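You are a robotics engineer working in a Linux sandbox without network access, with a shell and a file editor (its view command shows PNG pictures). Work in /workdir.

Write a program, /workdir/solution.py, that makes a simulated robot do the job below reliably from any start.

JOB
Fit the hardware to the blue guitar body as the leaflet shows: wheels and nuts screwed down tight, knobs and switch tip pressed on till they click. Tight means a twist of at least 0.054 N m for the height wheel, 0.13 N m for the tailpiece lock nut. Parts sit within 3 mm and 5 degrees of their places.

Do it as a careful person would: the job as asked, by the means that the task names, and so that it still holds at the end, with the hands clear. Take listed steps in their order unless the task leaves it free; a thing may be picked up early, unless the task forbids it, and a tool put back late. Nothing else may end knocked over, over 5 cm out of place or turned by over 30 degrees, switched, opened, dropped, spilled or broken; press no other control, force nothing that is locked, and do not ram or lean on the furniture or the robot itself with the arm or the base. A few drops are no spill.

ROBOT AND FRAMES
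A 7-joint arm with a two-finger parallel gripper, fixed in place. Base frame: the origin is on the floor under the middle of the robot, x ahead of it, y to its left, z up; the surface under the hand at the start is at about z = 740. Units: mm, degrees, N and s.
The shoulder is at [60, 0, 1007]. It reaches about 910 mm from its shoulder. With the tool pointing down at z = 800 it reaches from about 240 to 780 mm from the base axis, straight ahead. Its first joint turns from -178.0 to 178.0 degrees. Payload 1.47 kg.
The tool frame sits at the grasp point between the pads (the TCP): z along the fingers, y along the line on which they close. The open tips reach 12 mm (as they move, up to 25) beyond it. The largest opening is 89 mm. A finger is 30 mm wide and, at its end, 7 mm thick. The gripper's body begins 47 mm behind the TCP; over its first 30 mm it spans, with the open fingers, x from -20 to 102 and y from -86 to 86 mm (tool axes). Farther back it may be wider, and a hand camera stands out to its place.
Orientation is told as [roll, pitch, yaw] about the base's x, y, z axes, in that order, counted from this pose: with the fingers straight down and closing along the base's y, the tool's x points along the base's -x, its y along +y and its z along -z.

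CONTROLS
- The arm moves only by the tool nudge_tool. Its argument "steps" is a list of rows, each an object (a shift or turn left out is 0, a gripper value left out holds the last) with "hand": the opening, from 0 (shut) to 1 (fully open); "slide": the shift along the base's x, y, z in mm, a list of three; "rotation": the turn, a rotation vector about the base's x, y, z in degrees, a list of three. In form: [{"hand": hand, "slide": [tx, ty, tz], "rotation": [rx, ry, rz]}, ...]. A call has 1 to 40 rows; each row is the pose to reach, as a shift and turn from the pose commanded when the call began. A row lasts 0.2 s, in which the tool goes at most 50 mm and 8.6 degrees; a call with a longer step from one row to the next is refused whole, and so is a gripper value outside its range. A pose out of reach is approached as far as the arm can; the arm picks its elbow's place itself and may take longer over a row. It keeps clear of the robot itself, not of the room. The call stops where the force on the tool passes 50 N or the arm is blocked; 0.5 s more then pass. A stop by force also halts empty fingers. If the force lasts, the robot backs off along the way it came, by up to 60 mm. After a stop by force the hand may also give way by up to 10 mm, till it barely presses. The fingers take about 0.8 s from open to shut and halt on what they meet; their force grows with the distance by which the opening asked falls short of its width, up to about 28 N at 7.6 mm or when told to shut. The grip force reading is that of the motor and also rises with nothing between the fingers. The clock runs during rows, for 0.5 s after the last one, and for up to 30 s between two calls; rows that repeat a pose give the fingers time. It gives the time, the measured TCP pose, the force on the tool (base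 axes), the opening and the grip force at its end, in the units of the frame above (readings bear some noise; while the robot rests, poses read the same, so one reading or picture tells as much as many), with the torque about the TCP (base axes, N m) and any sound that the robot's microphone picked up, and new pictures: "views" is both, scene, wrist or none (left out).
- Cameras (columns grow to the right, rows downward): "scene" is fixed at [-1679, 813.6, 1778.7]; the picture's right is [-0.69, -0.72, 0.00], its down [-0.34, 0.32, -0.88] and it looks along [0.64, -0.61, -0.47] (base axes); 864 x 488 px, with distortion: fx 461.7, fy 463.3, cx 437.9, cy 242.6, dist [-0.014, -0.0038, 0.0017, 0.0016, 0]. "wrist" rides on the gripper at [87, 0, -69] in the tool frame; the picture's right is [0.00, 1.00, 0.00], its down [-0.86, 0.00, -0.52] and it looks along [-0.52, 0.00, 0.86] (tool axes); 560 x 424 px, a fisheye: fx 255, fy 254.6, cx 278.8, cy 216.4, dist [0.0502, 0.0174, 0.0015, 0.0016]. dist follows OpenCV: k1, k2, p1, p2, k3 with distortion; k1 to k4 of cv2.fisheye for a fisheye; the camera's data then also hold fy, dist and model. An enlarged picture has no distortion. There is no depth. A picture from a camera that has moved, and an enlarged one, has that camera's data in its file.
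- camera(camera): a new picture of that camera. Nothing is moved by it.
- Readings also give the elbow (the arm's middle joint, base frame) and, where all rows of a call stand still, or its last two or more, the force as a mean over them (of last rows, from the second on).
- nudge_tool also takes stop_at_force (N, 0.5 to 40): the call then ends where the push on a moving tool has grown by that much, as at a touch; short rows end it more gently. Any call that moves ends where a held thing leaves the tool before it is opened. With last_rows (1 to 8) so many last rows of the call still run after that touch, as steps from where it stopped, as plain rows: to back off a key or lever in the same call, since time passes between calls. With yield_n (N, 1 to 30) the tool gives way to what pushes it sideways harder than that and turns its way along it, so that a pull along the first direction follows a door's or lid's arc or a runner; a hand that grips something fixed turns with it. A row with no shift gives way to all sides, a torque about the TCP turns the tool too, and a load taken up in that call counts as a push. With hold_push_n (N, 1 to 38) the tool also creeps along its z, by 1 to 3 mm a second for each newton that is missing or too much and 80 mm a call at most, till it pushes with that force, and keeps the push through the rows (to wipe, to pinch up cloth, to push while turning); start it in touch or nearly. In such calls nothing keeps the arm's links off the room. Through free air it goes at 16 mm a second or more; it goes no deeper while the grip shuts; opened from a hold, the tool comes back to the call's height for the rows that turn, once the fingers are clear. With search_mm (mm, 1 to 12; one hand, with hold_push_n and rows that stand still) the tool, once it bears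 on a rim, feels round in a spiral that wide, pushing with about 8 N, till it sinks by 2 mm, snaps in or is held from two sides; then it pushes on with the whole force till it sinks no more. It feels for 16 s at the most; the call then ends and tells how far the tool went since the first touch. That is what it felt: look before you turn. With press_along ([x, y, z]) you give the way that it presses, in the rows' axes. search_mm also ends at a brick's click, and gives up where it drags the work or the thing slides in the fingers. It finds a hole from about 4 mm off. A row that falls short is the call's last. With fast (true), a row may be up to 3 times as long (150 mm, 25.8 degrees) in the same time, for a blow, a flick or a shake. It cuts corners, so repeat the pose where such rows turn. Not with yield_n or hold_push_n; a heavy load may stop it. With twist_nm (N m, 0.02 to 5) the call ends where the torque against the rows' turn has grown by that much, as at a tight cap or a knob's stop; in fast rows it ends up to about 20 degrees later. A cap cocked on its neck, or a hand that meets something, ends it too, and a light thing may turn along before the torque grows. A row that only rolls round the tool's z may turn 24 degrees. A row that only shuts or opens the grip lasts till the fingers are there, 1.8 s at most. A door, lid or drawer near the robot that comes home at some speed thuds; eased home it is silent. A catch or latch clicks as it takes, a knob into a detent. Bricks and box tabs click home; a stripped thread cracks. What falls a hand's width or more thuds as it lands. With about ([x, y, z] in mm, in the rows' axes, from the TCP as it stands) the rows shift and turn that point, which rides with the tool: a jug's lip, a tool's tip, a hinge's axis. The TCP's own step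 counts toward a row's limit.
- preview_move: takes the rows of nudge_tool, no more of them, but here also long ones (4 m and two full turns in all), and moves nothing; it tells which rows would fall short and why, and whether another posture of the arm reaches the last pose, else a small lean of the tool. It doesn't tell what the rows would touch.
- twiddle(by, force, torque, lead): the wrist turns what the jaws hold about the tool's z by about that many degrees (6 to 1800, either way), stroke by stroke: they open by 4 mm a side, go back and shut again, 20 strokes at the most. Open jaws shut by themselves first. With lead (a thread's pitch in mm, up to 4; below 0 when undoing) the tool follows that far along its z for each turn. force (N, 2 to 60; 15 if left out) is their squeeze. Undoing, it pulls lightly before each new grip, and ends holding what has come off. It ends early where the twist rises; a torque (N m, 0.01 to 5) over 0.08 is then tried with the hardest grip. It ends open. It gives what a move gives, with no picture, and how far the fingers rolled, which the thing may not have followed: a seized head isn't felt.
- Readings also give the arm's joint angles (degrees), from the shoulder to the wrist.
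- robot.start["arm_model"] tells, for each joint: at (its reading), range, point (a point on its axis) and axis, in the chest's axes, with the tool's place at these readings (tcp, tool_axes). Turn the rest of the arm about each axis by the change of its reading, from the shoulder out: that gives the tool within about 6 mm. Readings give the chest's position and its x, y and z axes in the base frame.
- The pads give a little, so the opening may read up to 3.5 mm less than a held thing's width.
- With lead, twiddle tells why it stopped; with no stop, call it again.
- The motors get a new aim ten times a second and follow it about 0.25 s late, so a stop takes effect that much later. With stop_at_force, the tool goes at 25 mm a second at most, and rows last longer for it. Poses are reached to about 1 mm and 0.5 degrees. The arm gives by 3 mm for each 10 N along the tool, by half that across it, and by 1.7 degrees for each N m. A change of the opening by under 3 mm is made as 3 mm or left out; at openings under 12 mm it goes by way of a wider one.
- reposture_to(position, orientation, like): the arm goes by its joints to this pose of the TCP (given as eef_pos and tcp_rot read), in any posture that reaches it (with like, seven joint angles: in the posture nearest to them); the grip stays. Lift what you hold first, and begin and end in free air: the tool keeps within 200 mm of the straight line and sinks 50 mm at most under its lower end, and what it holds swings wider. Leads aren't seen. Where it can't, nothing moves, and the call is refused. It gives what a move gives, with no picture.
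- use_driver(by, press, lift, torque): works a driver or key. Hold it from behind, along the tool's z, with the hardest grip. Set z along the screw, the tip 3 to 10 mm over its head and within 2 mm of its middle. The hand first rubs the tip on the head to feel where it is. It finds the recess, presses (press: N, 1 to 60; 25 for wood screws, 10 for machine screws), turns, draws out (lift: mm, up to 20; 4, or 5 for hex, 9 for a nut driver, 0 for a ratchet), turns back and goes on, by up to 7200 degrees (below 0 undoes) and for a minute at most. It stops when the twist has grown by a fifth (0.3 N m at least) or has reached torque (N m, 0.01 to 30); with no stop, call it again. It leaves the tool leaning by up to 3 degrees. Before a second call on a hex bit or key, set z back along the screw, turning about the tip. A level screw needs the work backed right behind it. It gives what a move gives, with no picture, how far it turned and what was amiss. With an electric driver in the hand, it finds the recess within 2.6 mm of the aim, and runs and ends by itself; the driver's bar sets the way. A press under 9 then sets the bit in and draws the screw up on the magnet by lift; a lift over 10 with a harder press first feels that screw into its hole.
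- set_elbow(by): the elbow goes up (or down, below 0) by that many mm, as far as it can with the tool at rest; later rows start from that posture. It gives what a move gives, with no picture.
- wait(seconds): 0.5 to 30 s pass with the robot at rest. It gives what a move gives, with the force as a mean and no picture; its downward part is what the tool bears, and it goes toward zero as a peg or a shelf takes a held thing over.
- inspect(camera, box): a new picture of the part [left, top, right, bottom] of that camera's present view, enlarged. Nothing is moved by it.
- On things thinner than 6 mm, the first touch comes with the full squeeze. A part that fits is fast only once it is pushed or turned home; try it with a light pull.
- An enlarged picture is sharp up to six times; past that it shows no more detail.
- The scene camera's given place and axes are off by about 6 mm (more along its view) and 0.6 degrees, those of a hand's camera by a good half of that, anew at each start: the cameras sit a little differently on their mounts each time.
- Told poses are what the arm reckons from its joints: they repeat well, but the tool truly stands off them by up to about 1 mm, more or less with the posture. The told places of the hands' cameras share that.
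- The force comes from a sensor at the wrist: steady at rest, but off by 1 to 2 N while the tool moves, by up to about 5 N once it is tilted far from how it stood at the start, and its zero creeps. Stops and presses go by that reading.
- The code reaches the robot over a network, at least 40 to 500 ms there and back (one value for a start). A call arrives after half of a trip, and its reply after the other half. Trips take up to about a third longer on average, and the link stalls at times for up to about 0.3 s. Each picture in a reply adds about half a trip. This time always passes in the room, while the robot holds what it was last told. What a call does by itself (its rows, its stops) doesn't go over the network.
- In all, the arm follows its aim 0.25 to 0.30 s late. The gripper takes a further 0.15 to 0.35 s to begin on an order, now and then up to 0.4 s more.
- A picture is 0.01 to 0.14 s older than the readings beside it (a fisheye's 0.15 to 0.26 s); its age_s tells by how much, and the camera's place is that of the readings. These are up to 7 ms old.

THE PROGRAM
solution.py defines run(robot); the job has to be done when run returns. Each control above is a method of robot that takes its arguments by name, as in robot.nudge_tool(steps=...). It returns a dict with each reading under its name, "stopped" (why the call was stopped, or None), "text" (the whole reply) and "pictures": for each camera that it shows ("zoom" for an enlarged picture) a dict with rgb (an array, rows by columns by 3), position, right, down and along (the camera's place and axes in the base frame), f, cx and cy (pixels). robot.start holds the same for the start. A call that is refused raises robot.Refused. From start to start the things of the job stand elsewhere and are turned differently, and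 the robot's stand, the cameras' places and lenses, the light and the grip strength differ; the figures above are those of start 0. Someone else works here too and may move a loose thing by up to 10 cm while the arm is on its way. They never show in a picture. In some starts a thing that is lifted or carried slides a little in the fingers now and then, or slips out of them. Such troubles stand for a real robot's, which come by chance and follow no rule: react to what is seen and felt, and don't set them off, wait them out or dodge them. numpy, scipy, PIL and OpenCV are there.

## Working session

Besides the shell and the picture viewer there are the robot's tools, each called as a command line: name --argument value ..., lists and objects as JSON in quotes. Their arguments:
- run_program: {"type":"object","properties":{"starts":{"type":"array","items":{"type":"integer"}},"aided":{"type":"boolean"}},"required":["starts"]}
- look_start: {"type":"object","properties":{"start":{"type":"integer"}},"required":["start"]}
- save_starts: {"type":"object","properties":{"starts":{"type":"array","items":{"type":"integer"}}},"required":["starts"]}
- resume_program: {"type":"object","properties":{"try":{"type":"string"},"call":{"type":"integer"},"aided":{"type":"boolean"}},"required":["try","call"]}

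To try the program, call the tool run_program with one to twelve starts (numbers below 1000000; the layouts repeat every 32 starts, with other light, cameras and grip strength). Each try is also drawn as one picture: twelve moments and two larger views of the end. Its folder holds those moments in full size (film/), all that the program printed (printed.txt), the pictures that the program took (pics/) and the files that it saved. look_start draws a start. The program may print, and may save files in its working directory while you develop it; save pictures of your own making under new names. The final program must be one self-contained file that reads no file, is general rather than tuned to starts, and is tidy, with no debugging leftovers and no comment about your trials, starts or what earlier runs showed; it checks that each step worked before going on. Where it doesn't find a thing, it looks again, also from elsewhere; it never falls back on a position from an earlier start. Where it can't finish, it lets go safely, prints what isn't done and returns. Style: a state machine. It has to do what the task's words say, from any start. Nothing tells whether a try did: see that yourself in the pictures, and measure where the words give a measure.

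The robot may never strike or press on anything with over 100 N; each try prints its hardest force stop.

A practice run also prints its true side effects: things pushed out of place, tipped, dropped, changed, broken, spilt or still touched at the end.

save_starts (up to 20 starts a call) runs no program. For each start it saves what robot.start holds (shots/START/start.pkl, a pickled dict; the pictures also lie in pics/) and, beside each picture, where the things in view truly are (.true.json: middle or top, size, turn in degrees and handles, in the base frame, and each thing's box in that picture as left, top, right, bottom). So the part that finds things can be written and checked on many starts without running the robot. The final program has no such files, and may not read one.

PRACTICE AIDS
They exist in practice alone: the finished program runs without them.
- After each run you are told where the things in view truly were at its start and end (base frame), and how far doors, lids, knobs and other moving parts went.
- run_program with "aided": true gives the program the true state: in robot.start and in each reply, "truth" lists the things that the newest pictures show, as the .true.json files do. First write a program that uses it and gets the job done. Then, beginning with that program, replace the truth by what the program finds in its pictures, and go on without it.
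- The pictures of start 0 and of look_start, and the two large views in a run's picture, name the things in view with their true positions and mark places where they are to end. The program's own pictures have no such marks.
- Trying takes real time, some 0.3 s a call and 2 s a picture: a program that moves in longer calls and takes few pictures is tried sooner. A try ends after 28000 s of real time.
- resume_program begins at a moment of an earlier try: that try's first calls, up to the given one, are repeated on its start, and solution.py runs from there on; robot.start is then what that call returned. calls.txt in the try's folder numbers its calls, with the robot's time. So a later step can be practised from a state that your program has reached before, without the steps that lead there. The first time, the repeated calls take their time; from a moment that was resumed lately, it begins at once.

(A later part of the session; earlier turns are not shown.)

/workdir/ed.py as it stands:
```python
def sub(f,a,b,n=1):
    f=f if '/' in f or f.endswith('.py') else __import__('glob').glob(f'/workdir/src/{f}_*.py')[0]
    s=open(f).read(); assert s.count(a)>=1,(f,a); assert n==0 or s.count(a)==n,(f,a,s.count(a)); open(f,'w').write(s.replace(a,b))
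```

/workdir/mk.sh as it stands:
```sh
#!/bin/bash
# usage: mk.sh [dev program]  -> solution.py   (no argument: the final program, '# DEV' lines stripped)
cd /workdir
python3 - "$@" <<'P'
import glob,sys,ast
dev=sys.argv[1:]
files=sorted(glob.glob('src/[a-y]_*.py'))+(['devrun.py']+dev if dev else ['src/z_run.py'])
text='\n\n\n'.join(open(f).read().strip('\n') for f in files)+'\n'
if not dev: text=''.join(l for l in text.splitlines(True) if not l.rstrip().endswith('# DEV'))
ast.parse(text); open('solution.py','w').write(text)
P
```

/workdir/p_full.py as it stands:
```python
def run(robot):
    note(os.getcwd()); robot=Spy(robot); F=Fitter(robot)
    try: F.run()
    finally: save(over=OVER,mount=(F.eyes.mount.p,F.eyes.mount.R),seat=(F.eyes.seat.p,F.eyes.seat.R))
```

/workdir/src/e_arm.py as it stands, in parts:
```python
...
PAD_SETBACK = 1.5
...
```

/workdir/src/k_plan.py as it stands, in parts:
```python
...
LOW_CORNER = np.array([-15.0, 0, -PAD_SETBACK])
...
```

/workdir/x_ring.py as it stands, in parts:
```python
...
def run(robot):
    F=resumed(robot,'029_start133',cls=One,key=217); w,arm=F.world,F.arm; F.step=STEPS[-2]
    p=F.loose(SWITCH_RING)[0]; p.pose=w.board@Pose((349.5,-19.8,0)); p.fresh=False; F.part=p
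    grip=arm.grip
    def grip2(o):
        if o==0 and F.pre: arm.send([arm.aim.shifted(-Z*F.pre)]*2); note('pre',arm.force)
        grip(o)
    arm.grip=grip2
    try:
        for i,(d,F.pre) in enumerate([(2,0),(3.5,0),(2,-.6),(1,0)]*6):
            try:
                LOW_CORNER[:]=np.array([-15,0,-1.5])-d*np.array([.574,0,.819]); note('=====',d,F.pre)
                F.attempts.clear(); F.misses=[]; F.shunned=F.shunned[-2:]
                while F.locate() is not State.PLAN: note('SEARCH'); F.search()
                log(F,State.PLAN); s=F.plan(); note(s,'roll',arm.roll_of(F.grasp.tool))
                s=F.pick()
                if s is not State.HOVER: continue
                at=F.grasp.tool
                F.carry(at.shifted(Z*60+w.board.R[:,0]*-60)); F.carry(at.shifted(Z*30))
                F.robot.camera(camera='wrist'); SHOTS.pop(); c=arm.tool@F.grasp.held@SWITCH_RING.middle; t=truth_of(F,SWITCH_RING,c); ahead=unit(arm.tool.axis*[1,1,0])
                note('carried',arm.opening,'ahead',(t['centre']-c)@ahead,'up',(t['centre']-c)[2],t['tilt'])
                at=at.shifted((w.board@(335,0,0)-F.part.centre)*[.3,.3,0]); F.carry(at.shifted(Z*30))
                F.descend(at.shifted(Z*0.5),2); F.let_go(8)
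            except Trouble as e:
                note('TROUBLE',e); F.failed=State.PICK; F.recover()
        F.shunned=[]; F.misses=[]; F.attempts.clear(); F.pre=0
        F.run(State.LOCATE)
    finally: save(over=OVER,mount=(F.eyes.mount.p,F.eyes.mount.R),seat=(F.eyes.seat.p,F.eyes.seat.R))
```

```bash
cd /workdir; grep -v -e "Not done" -e "way 0" -e "before grasp" -e "  plan" runs/037_start133/log.txt | cut -c1-130 | awk '/=====|^\[/{printf "\n"}{printf "%s |", $0}' | sed 's/  */ /g; s/State.PICK//; s/short [^g]*ground//' | cut -c1-260
```

```text
 ===== 2 0 |  roll -43.39 |  -0.77 True | gripped 32.00 of 34.00 F [-0.8 -0.3 3. ] lean 55.00 moved [ 0.5 -0.2 0.6] | carried 32.00 ahead 1.25 up -0.63 1 |
 ===== 3.50 0 |  roll 84.91 |  -0.68 True | gripped 31.70 of 34.00 F [-0.3 -0.7 1.2] lean 55.00 moved [-0.2 0.1 0.5] | carried 31.70 ahead 0.20 up 0.20 0 |
 ===== 2 -0.60 |  roll -112.64 |  -0.73 True | pre [-0.2 -0.8 0.3] | gripped 32.00 of 34.00 F [ 0.1 -0.9 0.2] lean 55.00 moved [ 0.1 -0.2 0.5] | carried 32.00 ahead -0.29 up -0.11 0 |
 ===== 1 0 |  roll -49.20 |  -0.84 True | gripped 31.70 of 34.00 F [-0.3 -0.6 0.6] lean 55.00 moved [-0.2 -0.1 0.5] | carried 31.70 ahead 0.07 up 0.49 1 |
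 ===== 2 0 |  roll -88.85 |  -0.66 True | gripped 32.30 of 34.00 F [ 0.8 -1.3 1.7] lean 55.00 moved [-0.3 0.4 0.3] | carried 32.00 ahead 1.53 up -0.71 1 |
 ===== 3.50 0 |  roll -123.76 |  -0.69 True | gripped 0.00 of 34.00 F [-0.9 -1. 4.3] lean 55.00 moved [ 0.2 -0.4 1.7] | TROUBLE the jaws shut to 0.0 mm, not to the width of the switch ring |
 ===== 2 -0.60 |  roll -57.10 |  -0.70 True | pre [ 0.5 -0.7 0.7] | gripped 31.70 of 34.00 F [ 0.3 -1. 0.8] lean 55.00 moved [-0.4 0.2 0.5] | carried 31.70 ahead -0.20 up 0.29 2 |
 ===== 1 0 |  roll -98.42 |  -0.67 True | gripped 31.70 of 34.00 F [ 0.5 -0.8 1.1] lean 55.00 moved [-0.5 0.4 0.5] | carried 31.70 ahead -0.03 up 0.51 0 |
 ===== 2 0 |  roll -127.36 |  -0.85 True | gripped 0.00 of 34.00 F [-0.2 -2.3 4.4] lean 55.00 moved [ 0.9 -0.8 2. ] | TROUBLE the jaws shut to 0.0 mm, not to the width of the switch ring |
 ===== 3.50 0 |  roll 128.30 |
 ===== 2 -0.60 |  roll -69.52 |  -0.90 True | pre [ 0. -0.8 0.4] | gripped 32.30 of 34.00 F [-0.5 0.2 2. ] lean 55.00 moved [0.4 0. 0.5] | carried 32.30 ahead -0.74 up -0.31 0 |
 ===== 1 0 |  roll -99.54 |  -0.76 True | gripped 31.70 of 34.00 F [-0.1 -0.7 1.3] lean 55.00 moved [ 0.2 -0.2 0.5] | carried 31.70 ahead 0.41 up 1.49 2 |
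 ===== 2 0 |  roll 135.61 |  -0.73 True | gripped 32.30 of 34.00 F [-0.3 0. 1.6] lean 55.00 moved [0.3 0.2 0.5] | !! 240 stopped in row 6: the held thing left the tool; the commanded pose is now the measured one | TROUBLE the arm did not get where it was sent 
 ===== 3.50 0 | SEARCH |  roll -131.91 |  -0.64 True | gripped 31.70 of 34.00 F [1.1 0.1 1.6] lean 55.00 moved [0.2 0.2 0.4] | carried 31.70 ahead -0.40 up 0.39 0 |
 ===== 2 -0.60 |  roll -80.89 |  -1.05 True | pre [ 0. -0.7 0.7] | gripped 32.00 of 34.00 F [ 0.7 -1.5 2.8] lean 55.00 moved [-0.1 -0.5 1. ] | !! 284 stopped in row 7: the held thing left the tool; the commanded pose is now the measured one | TROUBLE the arm d
 ===== 1 0 | SEARCH |  roll -127.77 |  -0.70 True | gripped 32.00 of 34.00 F [ 0.5 -1.7 2.2] lean 55.00 moved [ 0.4 -0.3 0.5] | carried 32.00 ahead -1.53 up -0.09 0 |
 ===== 2 0 | way 2 |  roll -53.48 | short -0.20 -0.20 gripped 31.40 of 34.00 F [ 0.1 -0.6 0.9] lean 0.00 moved [0. 0. 0.] |
 ===== 3.50 0 | way 2 |  roll 126.52 | short -0.30 -0.30 gripped 31.70 of 34.00 F [ 0.3 -0.6 0.9] lean 0.00 moved [0.1 0. 0. ] |
 ===== 2 -0.60 | way 2 |  roll 119.56 |  0.89 True | pre [ 0. -0.6 1.9] | gripped 0.00 of 34.00 F [0.3 1. 6.3] lean 22.21 moved [1. 1.7 3.2] | TROUBLE the jaws shut to 0.0 mm, not to the width of the switch ring |
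 ===== 1 0 |  roll -60.01 |  -0.66 True | gripped 31.70 of 34.00 F [-0.1 -0.9 3.4] lean 55.00 moved [-0.2 0.5 0.3] | carried 31.70 ahead 0.38 up 0.08 179 |
 ===== 2 0 |  roll -142.89 |  -0.92 True | gripped 31.70 of 34.00 F [ 0.4 -0.9 2.2] lean 55.00 moved [-0.1 -0.1 0.7] | carried 31.70 ahead -0.83 up 0.15 180 |
 ===== 3.50 0 |  roll -130.33 |  -0.73 True | gripped 0.00 of 34.00 F [ 0.1 -1.2 4.9] lean 55.00 moved [0.6 0. 1.9] | TROUBLE the jaws shut to 0.0 mm, not to the width of the switch ring |
 ===== 2 -0.60 |  roll -149.97 |  -0.69 True | pre [-0.1 -0.7 0.5] | gripped 31.70 of 34.00 F [-0.6 -1. 3. ] lean 55.00 moved [0.2 0. 0.9] | carried 31.70 ahead -0.42 up 0.27 180 |
 ===== 1 0 |  roll -56.21 |  -0.85 True | gripped 32.00 of 34.00 F [-0.3 -0.7 1.1] lean 55.00 moved [0.1 0. 0.4] | carried 32.00 ahead -0.62 up -0.11 180 | way 2 |
[462 1581s] PICK switch ring rss 171 cpu 68 | short -0.24 -0.24 gripped 31.40 of 34.00 F [ 0.2 -0.7 0.8] lean 0.00 moved [-0.1 -0.1 0. ] |
[468 1597s] RESTAGE switch ring | set down short 0.29 lean 0.00 T 16.58 [347.89 -24.53 25.13] |
[479 1618s] PICK switch ring rss 171 cpu 69 |  -0.94 True | gripped 34.00 of 34.00 F [ 0.6 -1.6 1.7] lean 55.00 moved [-0.1 0. 0.5] | !! 485 stopped in row 13: the held thing left the tool; the commanded pose is now the measured one |*** Trouble in PICK: the h
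[485 1634s] RECOVER switch ring |
[495 1647s] SEARCH switch ring |
[503 1659s] PICK switch ring rss 171 cpu 79 |  -0.70 True | gripped 31.70 of 34.00 F [-0.6 -0.4 2.8] lean 50.00 moved [0. 0.2 0.9] |
[509 1681s] HOVER switch ring | in hand [-0.24 0.07 0. ] 0.93 free [-0.22 0.07 0.76] -0.53 true [-0.7 0.4 0.3] 180 | place [-0.59 0.3 -0.77] 0.77 158.70 | poke (0, 0) off [-0.08 -0.02] touch 4.02 [-0.2 -0.8 0.5] | lowered 0.92 room 3.00 [-0.5 -0.9 0.6] |
[521 1711s] CHECK switch ring | check 0.79 3 seat [-0.07 -0.09 0.13] 0.45 0 |
```

```bash
cd /workdir; export OMP_NUM_THREADS=1 OPENBLAS_NUM_THREADS=1; ./py - <<'E'
from ed import sub
sub('k','LOW_CORNER = np.array([-15.0, 0, -PAD_SETBACK])','LOW_CORNER = np.array([-15.6, 0, -2.3])')
E
cp -r src src_ctx10; ./mk.sh p_full.py; cat t_mc.py
```

```text
from t_plan import *
import os
def rest_near_wall(w,k,rng,mode,side,along,gap):
    """side: 0 back,1 front,2 tail end,3 head end"""
    out=w.board.R@np.array([(0,1,0),(0,-1,0),(1,0,0),(-1,0,0)][side],float); t=np.cross(Z,out)
    e=w.board@np.array([(along,175,0),(along,-175,0),(450,along,0),(-450,along,0)][side],float)
    R=turn(Z,rng.uniform(0,360))
    if not k.round and rng.random()<.6: R=turn(Z,bearing(t)+90+rng.normal(0,6)+180*rng.integers(2))
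    if mode=='side': R=R@turn(Y,88.7 if k is SWITCH_TIP else 90)
    if mode=='down': R=R@turn(Y,180)
    if mode=='lean': R=turn(t,rng.uniform(35,55) if k.round else rng.uniform(12,35))@R
    p=Pose(e+out*70,R); p=p.shifted(Z*(w.bench-(p@k.hull)[:,2].min()))
    wall=np.array([e+t*a-Z*z for a in np.arange(-70,70,1.) for z in (0,3,6,9,12.5)])
    for i in range(400):
        if k.distance(p.local(wall)).min()<gap: break
        p=p.shifted(-out*.25)
    return p
def make(seed):
    cv2.setNumThreads(1); rng=np.random.default_rng(seed); n=int(rng.integers(16)); w=world_of(n)
    r=FakeRobot(n); arm=Arm(r); eyes=Eyes(r,arm)
    k=KK[rng.integers(len(KK))]; st=[s for s in STEPS if s.kind is k][0]
    for s in STEPS[:STEPS.index(st)]:
        c=[p for p in w.parts if p.kind is s.kind and not p.fitted]
        if c: c[0].pose=w.body@Pose((*s.at,s.home)); c[0].fitted=True
    c=[p for p in w.parts if p.kind is k and not p.fitted]
    if c: w.parts.remove(c[0])
    for _ in range(200):
        mode=rng.choice(['up','up','side','down','lean']) if k is not SWITCH_TIP else 'side'
        if k in (SPACER,TAILPIECE,PICKUP_RING) and mode=='down': mode='up'
        if k is SWITCH_TIP: side=rng.choice([1,2]); along=rng.uniform(366,450) if side==1 else rng.uniform(-170,60)
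        elif k.round: side=rng.integers(2); along=rng.uniform(95,345)
        else: side=rng.choice([0,1,1,3]); along=rng.uniform(-450,-150) if side<2 else rng.uniform(-170,170)
        gap=-.6 if mode=='lean' else rng.choice([-.7,0,1,3,8])
        p=Part(k,rest_near_wall(w,k,rng,mode,side,along,gap)); h=p.pose@k.hull
        if w.board.local(p.centre)[1]>-206 and w.board.local(p.centre)[1]<208 and all(np.linalg.norm(q.centre-p.centre)>k.radius+q.kind.radius+3 for q in w.parts) and w.leaflet.local(h)[:,1].max()<-3 or abs(w.leaflet.local(p.centre)[0])>240 and abs(w.board.local(p.centre)[1])<206 and all(np.linalg.norm(q.centre-p.centre)>k.radius+q.kind.radius+3 for q in w.parts): break
    w.parts.append(p); return n,w,arm,eyes,k,st,p,mode,gap
def case(seed):
    n,w,arm,eyes,k,st,p,mode,gap=make(seed); t=time.time()
    line=f'{seed} L{n} {k.name} {mode} gap{gap} {w.board.local(p.centre)[:2].round()} T{angle(p.pose.axis,Z):.0f} r{plan_distance(p.centre,arm.shoulder):.0f}:'; tags=[]
    for i in range(5):
        A,B=(Planner(arm,eyes,w,p,st,[],m) for m in (1,0))
        for j,f in enumerate([A.direct_grasp,A.topple,A.staging_grasp,A.shove,B.direct_grasp,B.staging_grasp,B.shove]):
            g=f()
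            if g: break
        if not g: line+=' FAIL'; tags.append('FAIL'); break
        tags.append(str(j))
        if isinstance(g,Push):
            line+=f' PUSH{j} {(w.board.R.T@g.shift)[:2].round()} lean{angle(g.tool.axis,-Z):.0f}'
            if j==1: break
            p.pose=p.pose.shifted(g.shift*[1,1,0]*.7); continue
        if g.direct: line+=f' D{j}'; break
        s=g.refuge; q=s@g.held
        line+=f' |{j} pick{angle(g.tool.axis,-Z):.0f} cz{g.tool.R[2,1]:.1f} w{g.width:.0f}/{g.opening:.0f} off{np.round(g.held@(Z*k.waist)-Z*tip_reach(g.width),1)[::2]} put{angle(s.axis,-Z):.0f} T{angle(q.axis,Z):.0f} drop{(q@k.hull)[:,2].min()-753:.1f}'
        p.pose=fall(w,k,q)
    else: tags.append('LOOP'); line+=' LOOP'
    return '-'.join(tags),line+f' {time.time()-t:.0f}s'
KK=[NUT,NUT,NUT,AMBER_KNOB,AMBER_KNOB,BLACK_KNOB,SWITCH_TIP,BRIDGE,TAILPIECE,GOLD_HUMBUCKER]
if os.environ.get('KK'): KK=eval(os.environ['KK'])
if __name__=='__main__':
    a,b=map(int,sys.argv[1:3])
    with Pool(2) as Q: R=Q.map(case,range(a,b),1)
    print(collections.Counter(t for t,_ in R))
    for t,l in R:
        if set(t)-set('02-') or len(sys.argv)>3: print(l)
```

run_program --starts '[192,193,196,197,198,199,200,201,204,206,195,205]' --aided true

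```text
start 192: the program ran to its end; ended at 2470 s after 861 calls; force stops 0; side effects: none; picture: runs/038_start192/film.png
truly, at the start (base frame, mm): gold humbucker middle [133.0, 697.0, 766.0], turned -25.0 degrees; pickup ring middle [68.0, 619.0, 764.0], turned -45.0 degrees; black humbucker middle [208.0, 611.0, 766.0], turned -146.0 degrees; pickup ring middle [124.0, 563.0, 764.0], turned -45.0 degrees; saddle bridge middle [-8.0, 511.0, 760.0], turned -154.0 degrees; tailpiece middle [-12.0, 623.0, 745.0], turned -49.0 degrees; tailpiece spacer middle [501.0, 91.0, 765.0], turned -45.0 degrees; tailpiece spacer middle [540.0, 52.0, 765.0], turned -45.0 degrees; switch ring middle [566.0, -21.0, 762.0], turned -45.0 degrees; height wheel middle [460.0, 50.0, 764.0], turned -45.0 degrees; tailpiece lock nut middle [418.0, 28.0, 758.0], turned -140.0 degrees; height wheel middle [499.0, 11.0, 764.0], turned -45.0 degrees; tailpiece lock nut middle [479.0, 117.0, 758.0], turned 162.0 degrees; amber speed knob middle [597.0, 110.0, 760.0], turned -177.0 degrees; amber speed knob middle [525.0, 126.0, 760.0], turned 133.0 degrees; black speed knob middle [692.0, 202.0, 760.0], turned -43.0 degrees
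truly, at the end (base frame, mm): gold humbucker middle [289.0, 398.0, 794.0], turned -45.0 degrees; pickup ring middle [289.0, 398.0, 800.0], turned -45.0 degrees; black humbucker middle [361.0, 326.0, 794.0], turned 135.0 degrees; pickup ring middle [362.0, 325.0, 800.0], turned -45.0 degrees; saddle bridge middle [393.0, 294.0, 811.0], turned 135.0 degrees; tailpiece middle [424.0, 264.0, 810.0], turned -45.0 degrees; tailpiece spacer middle [453.0, 292.0, 801.0], turned -41.0 degrees; tailpiece spacer middle [395.0, 235.0, 801.0], turned -43.0 degrees; switch ring middle [335.0, 471.0, 798.0], turned 6.0 degrees; height wheel middle [419.0, 321.0, 801.0], turned -38.0 degrees; tailpiece lock nut middle [395.0, 235.0, 821.0], turned -154.0 degrees; height wheel middle [366.0, 269.0, 801.0], turned -23.0 degrees; tailpiece lock nut middle [453.0, 293.0, 821.0], turned -163.0 degrees; amber speed knob middle [342.0, 221.0, 806.0], turned -171.0 degrees; amber speed knob middle [387.0, 193.0, 806.0], turned 170.0 degrees; black speed knob middle [335.0, 172.0, 806.0], turned 19.0 degrees

start 193: the program ran to its end; ended at 2405 s after 850 calls; force stops 0; side effects: none; picture: runs/038_start193/film.png
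truly, at the start (base frame, mm): gold humbucker middle [220.0, 771.0, 766.0], turned -45.0 degrees; pickup ring middle [139.0, 690.0, 764.0], turned -45.0 degrees; black humbucker middle [258.0, 590.0, 766.0], turned -32.0 degrees; pickup ring middle [195.0, 634.0, 764.0], turned -45.0 degrees; saddle bridge middle [-19.0, 615.0, 747.0], turned 129.0 degrees; tailpiece middle [59.0, 561.0, 758.0], turned -45.0 degrees; tailpiece spacer middle [571.0, 161.0, 765.0], turned -45.0 degrees; tailpiece spacer middle [610.0, 122.0, 765.0], turned -45.0 degrees; switch ring middle [637.0, 50.0, 762.0], turned -45.0 degrees; height wheel middle [531.0, 121.0, 764.0], turned -45.0 degrees; height wheel middle [570.0, 82.0, 764.0], turned -45.0 degrees; tailpiece lock nut middle [468.0, 99.0, 749.0], turned -79.0 degrees; amber speed knob middle [662.0, 297.0, 760.0], turned -153.0 degrees; amber speed knob middle [677.0, 191.0, 760.0], turned 80.0 degrees; black speed knob middle [715.0, 387.0, 747.0], turned 148.0 degrees; black speed knob middle [648.0, 153.0, 760.0], turned -173.0 degrees
truly, at the end (base frame, mm): gold humbucker middle [360.0, 469.0, 794.0], turned -45.0 degrees; pickup ring middle [360.0, 470.0, 800.0], turned -45.0 degrees; black humbucker middle [433.0, 397.0, 794.0], turned -45.0 degrees; pickup ring middle [433.0, 397.0, 800.0], turned -45.0 degrees; saddle bridge middle [464.0, 365.0, 811.0], turned 135.0 degrees; tailpiece middle [495.0, 335.0, 810.0], turned -46.0 degrees; tailpiece spacer middle [524.0, 363.0, 801.0], turned -63.0 degrees; switch ring middle [406.0, 542.0, 798.0], turned -10.0 degrees; height wheel middle [490.0, 391.0, 801.0], turned -42.0 degrees; tailpiece lock nut middle [524.0, 363.0, 821.0], turned -38.0 degrees; height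 wheel middle [437.0, 339.0, 801.0], turned -48.0 degrees; tailpiece lock nut middle [466.0, 305.0, 821.0], turned -87.0 degrees; amber speed knob middle [412.0, 292.0, 806.0], turned -99.0 degrees; amber speed knob middle [458.0, 263.0, 806.0], turned 122.0 degrees; black speed knob middle [405.0, 242.0, 806.0], turned 172.0 degrees; black speed knob middle [453.0, 217.0, 806.0], turned -135.0 degrees

start 196: the program ran to its end; ended at 2494 s after 834 calls; force stops 0; side effects: none; picture: runs/038_start196/film.png
truly, at the start (base frame, mm): gold humbucker middle [257.0, 690.0, 766.0], turned -143.0 degrees; pickup ring middle [174.0, 584.0, 764.0], turned -45.0 degrees; black humbucker middle [339.0, 631.0, 766.0], turned 89.0 degrees; pickup ring middle [231.0, 527.0, 764.0], turned -45.0 degrees; saddle bridge middle [52.0, 522.0, 760.0], turned 26.0 degrees; tailpiece middle [122.0, 437.0, 758.0], turned -64.0 degrees; switch ring middle [672.0, -56.0, 762.0], turned -45.0 degrees; tailpiece lock nut middle [753.0, 278.0, 745.0], turned -179.0 degrees; tailpiece lock nut middle [724.0, 139.0, 758.0], turned 89.0 degrees; amber speed knob middle [534.0, -42.0, 753.0], turned -15.0 degrees; amber speed knob middle [689.0, 341.0, 747.0], turned 153.0 degrees; black speed knob middle [645.0, 71.0, 760.0], turned -47.0 degrees; black speed knob middle [663.0, 162.0, 760.0], turned 53.0 degrees
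truly, at the end (base frame, mm): gold humbucker middle [396.0, 363.0, 794.0], turned 135.0 degrees; pickup ring middle [396.0, 362.0, 800.0], turned -45.0 degrees; black humbucker middle [468.0, 290.0, 794.0], turned 135.0 degrees; pickup ring middle [468.0, 291.0, 800.0], turned -45.0 degrees; saddle bridge middle [499.0, 260.0, 811.0], turned -45.0 degrees; tailpiece middle [530.0, 229.0, 810.0], turned -45.0 degrees; tailpiece spacer middle [559.0, 257.0, 801.0], turned -7.0 degrees; switch ring middle [441.0, 436.0, 798.0], turned -25.0 degrees; height wheel middle [525.0, 286.0, 801.0], turned -43.0 degrees; tailpiece lock nut middle [501.0, 199.0, 821.0], turned 106.0 degrees; height wheel middle [473.0, 233.0, 801.0], turned 8.0 degrees; tailpiece lock nut middle [559.0, 257.0, 821.0], turned 60.0 degrees; amber speed knob middle [493.0, 158.0, 806.0], turned -3.0 degrees; amber speed knob middle [448.0, 186.0, 806.0], turned 159.0 degrees; black speed knob middle [441.0, 136.0, 806.0], turned -9.0 degrees; black speed knob middle [489.0, 111.0, 806.0], turned 75.0 degrees

start 197: the program ran to its end; ended at 2443 s after 859 calls; force stops 0; side effects: none; picture: runs/038_start197/film.png
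truly, at the start (base frame, mm): gold humbucker middle [180.0, 713.0, 766.0], turned 12.0 degrees; pickup ring middle [33.0, 655.0, 764.0], turned -45.0 degrees; black humbucker middle [173.0, 572.0, 766.0], turned -62.0 degrees; pickup ring middle [89.0, 598.0, 764.0], turned -45.0 degrees; saddle bridge middle [76.0, 340.0, 747.0], turned -141.0 degrees; tailpiece middle [-43.0, 532.0, 758.0], turned 92.0 degrees; switch ring middle [531.0, 15.0, 762.0], turned -45.0 degrees; height wheel middle [425.0, 86.0, 764.0], turned -45.0 degrees; tailpiece lock nut middle [567.0, 158.0, 758.0], turned -137.0 degrees; height wheel middle [464.0, 47.0, 764.0], turned -45.0 degrees; tailpiece lock nut middle [385.0, 38.0, 745.0], turned -162.0 degrees; amber speed knob middle [604.0, 195.0, 760.0], turned 4.0 degrees; amber speed knob middle [318.0, 108.0, 754.0], turned 140.0 degrees; black speed knob middle [642.0, 306.0, 754.0], turned -147.0 degrees; black speed knob middle [617.0, 264.0, 760.0], turned 71.0 degrees; guitar body middle [319.0, 367.0, 788.0], turned -45.0 degrees
truly, at the end (base frame, mm): gold humbucker middle [254.0, 433.0, 794.0], turned 135.0 degrees; pickup ring middle [253.0, 434.0, 800.0], turned -45.0 degrees; black humbucker middle [326.0, 361.0, 794.0], turned -45.0 degrees; pickup ring middle [326.0, 361.0, 800.0], turned -45.0 degrees; saddle bridge middle [357.0, 329.0, 811.0], turned -45.0 degrees; tailpiece middle [388.0, 299.0, 810.0], turned -45.0 degrees; switch ring middle [300.0, 506.0, 798.0], turned -10.0 degrees; height wheel middle [383.0, 356.0, 801.0], turned -98.0 degrees; tailpiece lock nut middle [417.0, 327.0, 821.0], turned -163.0 degrees; height wheel middle [331.0, 304.0, 801.0], turned -26.0 degrees; tailpiece lock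 nut middle [359.0, 270.0, 821.0], turned 152.0 degrees; amber speed knob middle [306.0, 256.0, 806.0], turned 41.0 degrees; amber speed knob middle [351.0, 228.0, 806.0], turned 176.0 degrees; black speed knob middle [347.0, 181.0, 806.0], turned 157.0 degrees; black speed knob middle [299.0, 207.0, 806.0], turned 109.0 degrees; switch tip middle [299.0, 507.0, 817.0], turned 10.0 degrees

start 198: the program ran to its end; ended at 2996 s after 1061 calls; force stops 1, the hardest at 50 N; side effects: none; picture: runs/038_start198/film.png
truly, at the start (base frame, mm): gold humbucker middle [220.0, 630.0, 766.0], turned -45.0 degrees; pickup ring middle [139.0, 549.0, 764.0], turned -45.0 degrees; black humbucker middle [350.0, 544.0, 766.0], turned 133.0 degrees; pickup ring middle [195.0, 492.0, 764.0], turned -45.0 degrees; saddle bridge middle [141.0, 646.0, 754.0], turned -8.0 degrees; tailpiece middle [37.0, 486.0, 758.0], turned -2.0 degrees; tailpiece spacer middle [571.0, 20.0, 765.0], turned -45.0 degrees; tailpiece spacer middle [610.0, -19.0, 765.0], turned -45.0 degrees; switch ring middle [637.0, -91.0, 762.0], turned -45.0 degrees; height wheel middle [531.0, -21.0, 764.0], turned -45.0 degrees; tailpiece lock nut middle [438.0, -39.0, 745.0], turned -94.0 degrees; height wheel middle [570.0, -59.0, 764.0], turned -45.0 degrees; tailpiece lock nut middle [357.0, 41.0, 745.0], turned -66.0 degrees; amber speed knob middle [692.0, 126.0, 760.0], turned -78.0 degrees; amber speed knob middle [657.0, 12.0, 760.0], turned 68.0 degrees; black speed knob middle [682.0, 178.0, 760.0], turned -41.0 degrees
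truly, at the end (base frame, mm): gold humbucker middle [358.0, 327.0, 794.0], turned -45.0 degrees; pickup ring middle [358.0, 327.0, 800.0], turned -45.0 degrees; black humbucker middle [431.0, 255.0, 794.0], turned 135.0 degrees; pickup ring middle [431.0, 255.0, 800.0], turned -44.0 degrees; saddle bridge middle [461.0, 224.0, 811.0], turned -45.0 degrees; tailpiece middle [493.0, 193.0, 810.0], turned -45.0 degrees; tailpiece spacer middle [522.0, 222.0, 801.0], turned -57.0 degrees; tailpiece spacer middle [464.0, 164.0, 801.0], turned -6.0 degrees; switch ring middle [403.0, 400.0, 798.0], turned -8.0 degrees; height wheel middle [488.0, 250.0, 801.0], turned -46.0 degrees; tailpiece lock nut middle [522.0, 222.0, 821.0], turned 6.0 degrees; height wheel middle [436.0, 197.0, 801.0], turned -26.0 degrees; tailpiece lock nut middle [465.0, 164.0, 821.0], turned 176.0 degrees; amber speed knob middle [457.0, 122.0, 806.0], turned -56.0 degrees; amber speed knob middle [412.0, 150.0, 806.0], turned 59.0 degrees; black speed knob middle [405.0, 100.0, 806.0], turned -16.0 degrees
Trouble in RESTAGE: the arm did not get where it was sent (stopped in row 10: the force on the tool passed its limit at 50 N (the readings are from after the stop); the commanded pose is now the measured one)
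The switch tip does not sit at its place
Trouble in PICK: the hand did not come away freely (stopped in row 5: the force on the tool changed by as much as was asked; the commanded pose now lies on the row's line, as far along as the tool got)
Trouble in PICK: the hand did not come away freely (stopped in row 4: the force on the tool changed by as much as was asked; the commanded pose now lies on the row's line, as far along as the tool got)
Trouble in PICK: the hand did not come away freely (stopped in row 5: the force on the tool changed by as much as was asked; the commanded pose now lies on the row's line, as far along as the tool got)
Trouble in PICK: the hand did not come away freely (stopped in row 4: the force on the tool changed by as much as was asked; the commanded pose now lies on the row's line, as far along as the tool got)

start 199: the program ran to its end; ended at 2618 s after 898 calls; force stops 0; side effects: none; picture: runs/038_start199/film.png
truly, at the start (base frame, mm): gold humbucker middle [201.0, 727.0, 766.0], turned 149.0 degrees; pickup ring middle [103.0, 584.0, 764.0], turned -45.0 degrees; black humbucker middle [311.0, 581.0, 766.0], turned -125.0 degrees; pickup ring middle [160.0, 528.0, 764.0], turned -45.0 degrees; saddle bridge middle [211.0, 651.0, 760.0], turned -43.0 degrees; tailpiece middle [-45.0, 531.0, 753.0], turned 177.0 degrees; tailpiece spacer middle [536.0, 55.0, 765.0], turned -45.0 degrees; switch ring middle [602.0, -56.0, 762.0], turned -45.0 degrees; height wheel middle [496.0, 15.0, 764.0], turned -45.0 degrees; tailpiece lock nut middle [668.0, 115.0, 758.0], turned 87.0 degrees; height wheel middle [535.0, -24.0, 764.0], turned -45.0 degrees; tailpiece lock nut middle [532.0, 112.0, 758.0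], turned -63.0 degrees; amber speed knob middle [694.0, 225.0, 760.0], turned -52.0 degrees; amber speed knob middle [428.0, -8.0, 747.0], turned 119.0 degrees; black speed knob middle [653.0, 168.0, 760.0], turned 138.0 degrees; black speed knob middle [741.0, 173.0, 760.0], turned -97.0 degrees
truly, at the end (base frame, mm): gold humbucker middle [325.0, 362.0, 794.0], turned -45.0 degrees; pickup ring middle [325.0, 363.0, 800.0], turned -45.0 degrees; black humbucker middle [398.0, 290.0, 794.0], turned 135.0 degrees; pickup ring middle [397.0, 290.0, 800.0], turned -45.0 degrees; saddle bridge middle [429.0, 259.0, 811.0], turned -45.0 degrees; tailpiece middle [459.0, 228.0, 810.0], turned 135.0 degrees; tailpiece spacer middle [489.0, 257.0, 801.0], turned -42.0 degrees; tailpiece spacer middle [430.0, 199.0, 801.0], turned -42.0 degrees; switch ring middle [370.0, 436.0, 798.0], turned -10.0 degrees; height wheel middle [454.0, 285.0, 801.0], turned -97.0 degrees; tailpiece lock nut middle [488.0, 257.0, 821.0], turned 51.0 degrees; height wheel middle [402.0, 233.0, 801.0], turned -39.0 degrees; tailpiece lock nut middle [430.0, 199.0, 821.0], turned -27.0 degrees; amber speed knob middle [377.0, 186.0, 806.0], turned -15.0 degrees; amber speed knob middle [422.0, 157.0, 806.0], turned 75.0 degrees; black speed knob middle [418.0, 111.0, 806.0], turned 159.0 degrees
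Trouble in HOVER: the arm did not get where it was sent (stopped in row 5: the held thing left the tool; the commanded pose is now the measured one)

start 200: the program ran to its end; ended at 2494 s after 804 calls; force stops 0; side effects: none; picture: runs/038_start200/film.png
truly, at the start (base frame, mm): gold humbucker middle [119.0, 756.0, 763.0], turned -87.0 degrees; pickup ring middle [68.0, 619.0, 764.0], turned -45.0 degrees; black humbucker middle [243.0, 668.0, 766.0], turned -1.0 degrees; pickup ring middle [124.0, 563.0, 764.0], turned -45.0 degrees; saddle bridge middle [21.0, 395.0, 747.0], turned 47.0 degrees; tailpiece middle [-30.0, 515.0, 758.0], turned -70.0 degrees; tailpiece spacer middle [501.0, 91.0, 765.0], turned -45.0 degrees; tailpiece spacer middle [540.0, 52.0, 765.0], turned -45.0 degrees; switch ring middle [566.0, -21.0, 762.0], turned -45.0 degrees; height wheel middle [460.0, 50.0, 764.0], turned -45.0 degrees; tailpiece lock nut middle [412.0, 64.0, 758.0], turned -155.0 degrees; height wheel middle [499.0, 11.0, 764.0], turned -45.0 degrees; tailpiece lock nut middle [456.0, -32.0, 745.0], turned -118.0 degrees; amber speed knob middle [670.0, 177.0, 760.0], turned 45.0 degrees; amber speed knob middle [553.0, 129.0, 760.0], turned -56.0 degrees; black speed knob middle [617.0, 151.0, 760.0], turned 103.0 degrees
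truly, at the end (base frame, mm): gold humbucker middle [289.0, 398.0, 794.0], turned -45.0 degrees; pickup ring middle [289.0, 398.0, 800.0], turned -45.0 degrees; black humbucker middle [361.0, 326.0, 794.0], turned -45.0 degrees; pickup ring middle [361.0, 326.0, 800.0], turned -45.0 degrees; saddle bridge middle [393.0, 294.0, 811.0], turned 135.0 degrees; tailpiece middle [423.0, 264.0, 810.0], turned -45.0 degrees; tailpiece spacer middle [453.0, 293.0, 801.0], turned -61.0 degrees; tailpiece spacer middle [394.0, 235.0, 801.0], turned -48.0 degrees; switch ring middle [335.0, 471.0, 798.0], turned -10.0 degrees; height wheel middle [418.0, 321.0, 801.0], turned -41.0 degrees; tailpiece lock nut middle [452.0, 292.0, 821.0], turned -167.0 degrees; height wheel middle [366.0, 268.0, 801.0], turned -94.0 degrees; tailpiece lock nut middle [394.0, 234.0, 821.0], turned -170.0 degrees; amber speed knob middle [341.0, 221.0, 806.0], turned 99.0 degrees; amber speed knob middle [386.0, 193.0, 806.0], turned -19.0 degrees; black speed knob middle [334.0, 172.0, 806.0], turned 141.0 degrees

start 201: the program ran to its end; ended at 2338 s after 827 calls; force stops 0; side effects: none; picture: runs/038_start201/film.png
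truly, at the start (base frame, mm): gold humbucker middle [633.0, 501.0, 766.0], turned 73.0 degrees; pickup ring middle [486.0, 490.0, 764.0], turned -90.0 degrees; black humbucker middle [613.0, 364.0, 766.0], turned -109.0 degrees; pickup ring middle [486.0, 410.0, 764.0], turned -90.0 degrees; saddle bridge middle [530.0, 575.0, 746.0], turned 122.0 degrees; tailpiece middle [371.0, 420.0, 758.0], turned -90.0 degrees; tailpiece spacer middle [418.0, -190.0, 765.0], turned -90.0 degrees; tailpiece spacer middle [418.0, -245.0, 765.0], turned -90.0 degrees; switch ring middle [386.0, -315.0, 762.0], turned -90.0 degrees; height wheel middle [361.0, -190.0, 764.0], turned -90.0 degrees; height wheel middle [361.0, -245.0, 764.0], turned -90.0 degrees; tailpiece lock nut middle [316.0, -246.0, 758.0], turned 99.0 degrees; amber speed knob middle [691.0, -208.0, 747.0], turned -167.0 degrees; amber speed knob middle [645.0, -160.0, 760.0], turned -167.0 degrees; black speed knob middle [457.0, -229.0, 760.0], turned -151.0 degrees; black speed knob middle [341.0, -154.0, 760.0], turned -177.0 degrees
truly, at the end (base frame, mm): gold humbucker middle [486.0, 177.0, 794.0], turned 90.0 degrees; pickup ring middle [486.0, 177.0, 800.0], turned -90.0 degrees; black humbucker middle [486.0, 74.0, 794.0], turned -90.0 degrees; pickup ring middle [487.0, 75.0, 800.0], turned -90.0 degrees; saddle bridge middle [485.0, 30.0, 811.0], turned -90.0 degrees; tailpiece middle [486.0, -13.0, 810.0], turned -90.0 degrees; tailpiece spacer middle [527.0, -13.0, 801.0], turned -104.0 degrees; switch ring middle [570.0, 197.0, 798.0], turned -55.0 degrees; height wheel middle [523.0, 31.0, 801.0], turned -88.0 degrees; tailpiece lock nut middle [527.0, -13.0, 821.0], turned 118.0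 degrees; height wheel middle [449.0, 31.0, 801.0], turned -70.0 degrees; tailpiece lock nut middle [445.0, -13.0, 821.0], turned 100.0 degrees; amber speed knob middle [410.0, -37.0, 806.0], turned -94.0 degrees; amber speed knob middle [398.0, 15.0, 806.0], turned -177.0 degrees; black speed knob middle [374.0, -67.0, 806.0], turned -160.0 degrees; black speed knob middle [358.0, -15.0, 806.0], turned -168.0 degrees

start 204: the program ran to its end; ended at 2317 s after 854 calls; force stops 0; side effects: none; picture: runs/038_start204/film.png
truly, at the start (base frame, mm): gold humbucker middle [527.0, 368.0, 766.0], turned -156.0 degrees; pickup ring middle [436.0, 340.0, 764.0], turned -90.0 degrees; black humbucker middle [551.0, 260.0, 766.0], turned -90.0 degrees; pickup ring middle [436.0, 260.0, 764.0], turned -90.0 degrees; saddle bridge middle [319.0, 354.0, 760.0], turned 31.0 degrees; tailpiece middle [321.0, 270.0, 758.0], turned -90.0 degrees; tailpiece spacer middle [368.0, -340.0, 765.0], turned -90.0 degrees; tailpiece spacer middle [368.0, -395.0, 765.0], turned -90.0 degrees; switch ring middle [336.0, -465.0, 762.0], turned -90.0 degrees; height wheel middle [311.0, -340.0, 764.0], turned -90.0 degrees; tailpiece lock nut middle [326.0, -305.0, 758.0], turned 107.0 degrees; height wheel middle [311.0, -395.0, 764.0], turned -90.0 degrees; tailpiece lock nut middle [437.0, -385.0, 758.0], turned -40.0 degrees; amber speed knob middle [274.0, -402.0, 760.0], turned -1.0 degrees; amber speed knob middle [407.0, -332.0, 760.0], turned -46.0 degrees; black speed knob middle [455.0, -315.0, 760.0], turned -117.0 degrees
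truly, at the end (base frame, mm): gold humbucker middle [437.0, 27.0, 794.0], turned -90.0 degrees; pickup ring middle [437.0, 27.0, 800.0], turned -90.0 degrees; black humbucker middle [436.0, -75.0, 794.0], turned -90.0 degrees; pickup ring middle [437.0, -75.0, 800.0], turned -90.0 degrees; saddle bridge middle [436.0, -120.0, 811.0], turned -90.0 degrees; tailpiece middle [436.0, -163.0, 810.0], turned -90.0 degrees; tailpiece spacer middle [476.0, -163.0, 801.0], turned -86.0 degrees; switch ring middle [520.0, 46.0, 798.0], turned -53.0 degrees; height wheel middle [473.0, -119.0, 801.0], turned -85.0 degrees; tailpiece lock nut middle [477.0, -163.0, 821.0], turned 63.0 degrees; height wheel middle [399.0, -119.0, 801.0], turned -62.0 degrees; tailpiece lock nut middle [395.0, -163.0, 821.0], turned -69.0 degrees; amber speed knob middle [360.0, -187.0, 806.0], turned 42.0 degrees; amber speed knob middle [348.0, -135.0, 806.0], turned -6.0 degrees; black speed knob middle [308.0, -165.0, 806.0], turned -61.0 degrees; black speed knob middle [324.0, -217.0, 806.0], turned -74.0 degrees
Trouble in PRESS: the arm did not get where it was sent (None)
The switch tip does not sit at its place

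start 206: the program ran to its end; ended at 2628 s after 961 calls; force stops 1, the hardest at 50 N; side effects: none; picture: runs/038_start206/film.png
truly, at the start (base frame, mm): gold humbucker middle [645.0, 405.0, 761.0], turned -77.0 degrees; pickup ring middle [486.0, 340.0, 764.0], turned -90.0 degrees; black humbucker middle [596.0, 190.0, 766.0], turned -53.0 degrees; pickup ring middle [486.0, 260.0, 764.0], turned -90.0 degrees; saddle bridge middle [337.0, 395.0, 757.0], turned -48.0 degrees; tailpiece middle [371.0, 270.0, 758.0], turned -90.0 degrees; tailpiece spacer middle [418.0, -340.0, 765.0], turned -90.0 degrees; tailpiece spacer middle [418.0, -395.0, 765.0], turned -90.0 degrees; switch ring middle [386.0, -465.0, 762.0], turned -90.0 degrees; height wheel middle [361.0, -340.0, 764.0], turned -90.0 degrees; tailpiece lock nut middle [299.0, -165.0, 748.0], turned -93.0 degrees; height wheel middle [361.0, -395.0, 764.0], turned -90.0 degrees; tailpiece lock nut middle [559.0, -392.0, 758.0], turned -108.0 degrees; amber speed knob middle [677.0, -292.0, 747.0], turned 106.0 degrees; amber speed knob middle [322.0, -354.0, 760.0], turned -160.0 degrees; black speed knob middle [516.0, -383.0, 760.0], turned 26.0 degrees
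truly, at the end (base frame, mm): gold humbucker middle [487.0, 27.0, 794.0], turned 90.0 degrees; pickup ring middle [487.0, 27.0, 800.0], turned -90.0 degrees; black humbucker middle [486.0, -75.0, 794.0], turned -90.0 degrees; pickup ring middle [487.0, -75.0, 800.0], turned -90.0 degrees; saddle bridge middle [487.0, -119.0, 811.0], turned -90.0 degrees; tailpiece middle [486.0, -163.0, 810.0], turned -90.0 degrees; tailpiece spacer middle [528.0, -163.0, 801.0], turned -101.0 degrees; switch ring middle [571.0, 47.0, 798.0], turned -50.0 degrees; height wheel middle [523.0, -119.0, 801.0], turned -72.0 degrees; tailpiece lock nut middle [445.0, -163.0, 821.0], turned -16.0 degrees; height wheel middle [449.0, -119.0, 801.0], turned -61.0 degrees; tailpiece lock nut middle [527.0, -163.0, 821.0], turned -142.0 degrees; amber speed knob middle [410.0, -187.0, 806.0], turned -80.0 degrees; amber speed knob middle [398.0, -135.0, 806.0], turned -107.0 degrees; black speed knob middle [374.0, -217.0, 806.0], turned 51.0 degrees; black speed knob middle [358.0, -165.0, 806.0], turned 74.0 degrees
Trouble in HOVER: the arm did not get where it was sent (stopped in row 15: the held thing left the tool; the commanded pose is now the measured one)
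Trouble in RESTAGE: the arm did not get where it was sent (stopped in row 8: the force on the tool passed its limit at 50 N (the readings are from after the stop); the commanded pose is now the measured one)
Trouble in HOVER: the arm did not get where it was sent (None)
Trouble in RESTAGE: the arm did not get where it was sent (None)
Trouble in RESTAGE: the arm did not get where it was sent (None)
Trouble in RESTAGE: the arm did not get where it was sent (None)
Trouble in RESTAGE: the arm did not get where it was sent (None)
Trouble in RESTAGE: the arm did not get where it was sent (None)
Trouble in RESTAGE: the arm did not get where it was sent (None)
Trouble in RESTAGE: the arm did not get where it was sent (None)
Trouble in RESTAGE: the arm did not get where it was sent (None)
Trouble in RESTAGE: the arm did not get where it was sent (None)
Trouble in RESTAGE: the switch tip has left the jaws

start 195: the program ran to its end; ended at 2621 s after 841 calls; force stops 1, the hardest at 50 N; side effects: none; picture: runs/038_start195/film.png
truly, at the start (base frame, mm): gold humbucker middle [624.0, 403.0, 766.0], turned 117.0 degrees; pickup ring middle [486.0, 390.0, 764.0], turned -90.0 degrees; black humbucker middle [634.0, 257.0, 766.0], turned 163.0 degrees; pickup ring middle [486.0, 310.0, 764.0], turned -90.0 degrees; saddle bridge middle [312.0, 428.0, 760.0], turned -149.0 degrees; tailpiece middle [371.0, 320.0, 758.0], turned -90.0 degrees; tailpiece spacer middle [418.0, -290.0, 765.0], turned -90.0 degrees; tailpiece spacer middle [418.0, -345.0, 765.0], turned -90.0 degrees; switch ring middle [386.0, -415.0, 762.0], turned -90.0 degrees; height wheel middle [361.0, -290.0, 764.0], turned -90.0 degrees; tailpiece lock nut middle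 [615.0, -244.0, 758.0], turned 93.0 degrees; height wheel middle [361.0, -345.0, 764.0], turned -90.0 degrees; tailpiece lock nut middle [305.0, -246.0, 748.0], turned 90.0 degrees; amber speed knob middle [659.0, -306.0, 760.0], turned -23.0 degrees; amber speed knob middle [300.0, -167.0, 753.0], turned -153.0 degrees; black speed knob middle [459.0, -340.0, 760.0], turned -166.0 degrees
truly, at the end (base frame, mm): gold humbucker middle [486.0, 76.0, 794.0], turned 90.0 degrees; pickup ring middle [486.0, 77.0, 800.0], turned -90.0 degrees; black humbucker middle [486.0, -26.0, 794.0], turned 90.0 degrees; pickup ring middle [486.0, -26.0, 800.0], turned -89.0 degrees; saddle bridge middle [486.0, -70.0, 811.0], turned 90.0 degrees; tailpiece middle [485.0, -113.0, 810.0], turned -91.0 degrees; tailpiece spacer middle [527.0, -113.0, 801.0], turned -84.0 degrees; switch ring middle [570.0, 97.0, 798.0], turned -54.0 degrees; height wheel middle [523.0, -69.0, 801.0], turned -84.0 degrees; tailpiece lock nut middle [526.0, -113.0, 821.0], turned 76.0 degrees; height wheel middle [449.0, -69.0, 801.0], turned -83.0 degrees; tailpiece lock nut middle [444.0, -113.0, 821.0], turned -172.0 degrees; amber speed knob middle [398.0, -85.0, 806.0], turned 73.0 degrees; amber speed knob middle [409.0, -137.0, 806.0], turned -146.0 degrees; black speed knob middle [373.0, -167.0, 806.0], turned -123.0 degrees; black speed knob middle [357.0, -115.0, 806.0], turned 45.0 degrees
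Trouble in RESTAGE: the arm did not get where it was sent (stopped in row 7: the force on the tool passed its limit at 50 N (the readings are from after the stop); the commanded pose is now the measured one)
Trouble in RESTAGE: the arm did not get where it was sent (stopped in row 7: the held thing left the tool; the commanded pose is now the measured one)

start 205: the program ran to its end; ended at 1957 s after 620 calls; force stops 0; side effects: none; picture: runs/038_start205/film.png
truly, at the start (base frame, mm): gold humbucker middle [755.0, 458.0, 760.0], turned 97.0 degrees; pickup ring middle [586.0, 390.0, 764.0], turned -90.0 degrees; black humbucker middle [628.0, 240.0, 766.0], turned 71.0 degrees; pickup ring middle [586.0, 310.0, 764.0], turned -90.0 degrees; saddle bridge middle [685.0, 424.0, 760.0], turned -163.0 degrees; tailpiece middle [390.0, 240.0, 745.0], turned -1.0 degrees; tailpiece spacer middle [518.0, -290.0, 765.0], turned -90.0 degrees; tailpiece spacer middle [518.0, -345.0, 765.0], turned -90.0 degrees; switch ring middle [486.0, -415.0, 762.0], turned -90.0 degrees; height wheel middle [461.0, -290.0, 764.0], turned -90.0 degrees; tailpiece lock nut middle [398.0, -356.0, 745.0], turned 172.0 degrees; height wheel middle [461.0, -345.0, 764.0], turned -90.0 degrees; tailpiece lock nut middle [505.0, -254.0, 758.0], turned -145.0 degrees; amber speed knob middle [575.0, -283.0, 760.0], turned 175.0 degrees; amber speed knob middle [737.0, -295.0, 760.0], turned -81.0 degrees; black speed knob middle [733.0, -250.0, 760.0], turned -12.0 degrees
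truly, at the end (base frame, mm): gold humbucker middle [797.0, 495.0, 753.0], turned 97.0 degrees; pickup ring middle [586.0, 390.0, 764.0], turned -90.0 degrees; black humbucker middle [586.0, -25.0, 794.0], turned 90.0 degrees; pickup ring middle [586.0, 310.0, 764.0], turned -90.0 degrees; saddle bridge middle [586.0, -69.0, 811.0], turned -90.0 degrees; tailpiece middle [586.0, -113.0, 810.0], turned 90.0 degrees; switch ring middle [486.0, -415.0, 762.0], turned -90.0 degrees; height wheel middle [549.0, -69.0, 801.0], turned -69.0 degrees; amber speed knob middle [575.0, -283.0, 760.0], turned 175.0 degrees; amber speed knob middle [737.0, -295.0, 760.0], turned -81.0 degrees; black speed knob middle [733.0, -250.0, 760.0], turned -12.0 degrees; black speed knob middle [627.0, -344.0, 760.0], turned -59.0 degrees; flannel middle [865.0, 284.0, 760.0], its own corners [[860.0, 386.0, 741.0], [799.0, 276.0, 742.0], [870.0, 160.0, 754.0], [935.0, 380.0, 741.0]], 30% lying open
Trouble in PLAN: there is no room to take the gold humbucker
Trouble in PLAN: there is no room to take the gold humbucker
Trouble in PLAN: there is no room to take the gold humbucker
Trouble in PLAN: there is no room to take the gold humbucker
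Trouble in PLAN: there is no room to take the gold humbucker
Trouble in PLAN: there is no room to take the gold humbucker
Trouble in PLAN: there is no room to take the gold humbucker
Trouble in PLAN: there is no room to take the gold humbucker
Not done: the gold humbucker at (-91, 0) on the body
Not done: the pickup ring at (11, 0) on the body
Not done: the pickup ring at (-91, 0) on the body
Not done: the amber knob at (71, -88) on the body
Not done: the amber knob at (123, -76) on the body
Not done: the black knob at (101, -128) on the body
Not done: the black knob at (153, -112) on the body
Not done: the switch ring at (-111, 84) on the body
Not done: the switch tip at (-111, 84) on the body
```

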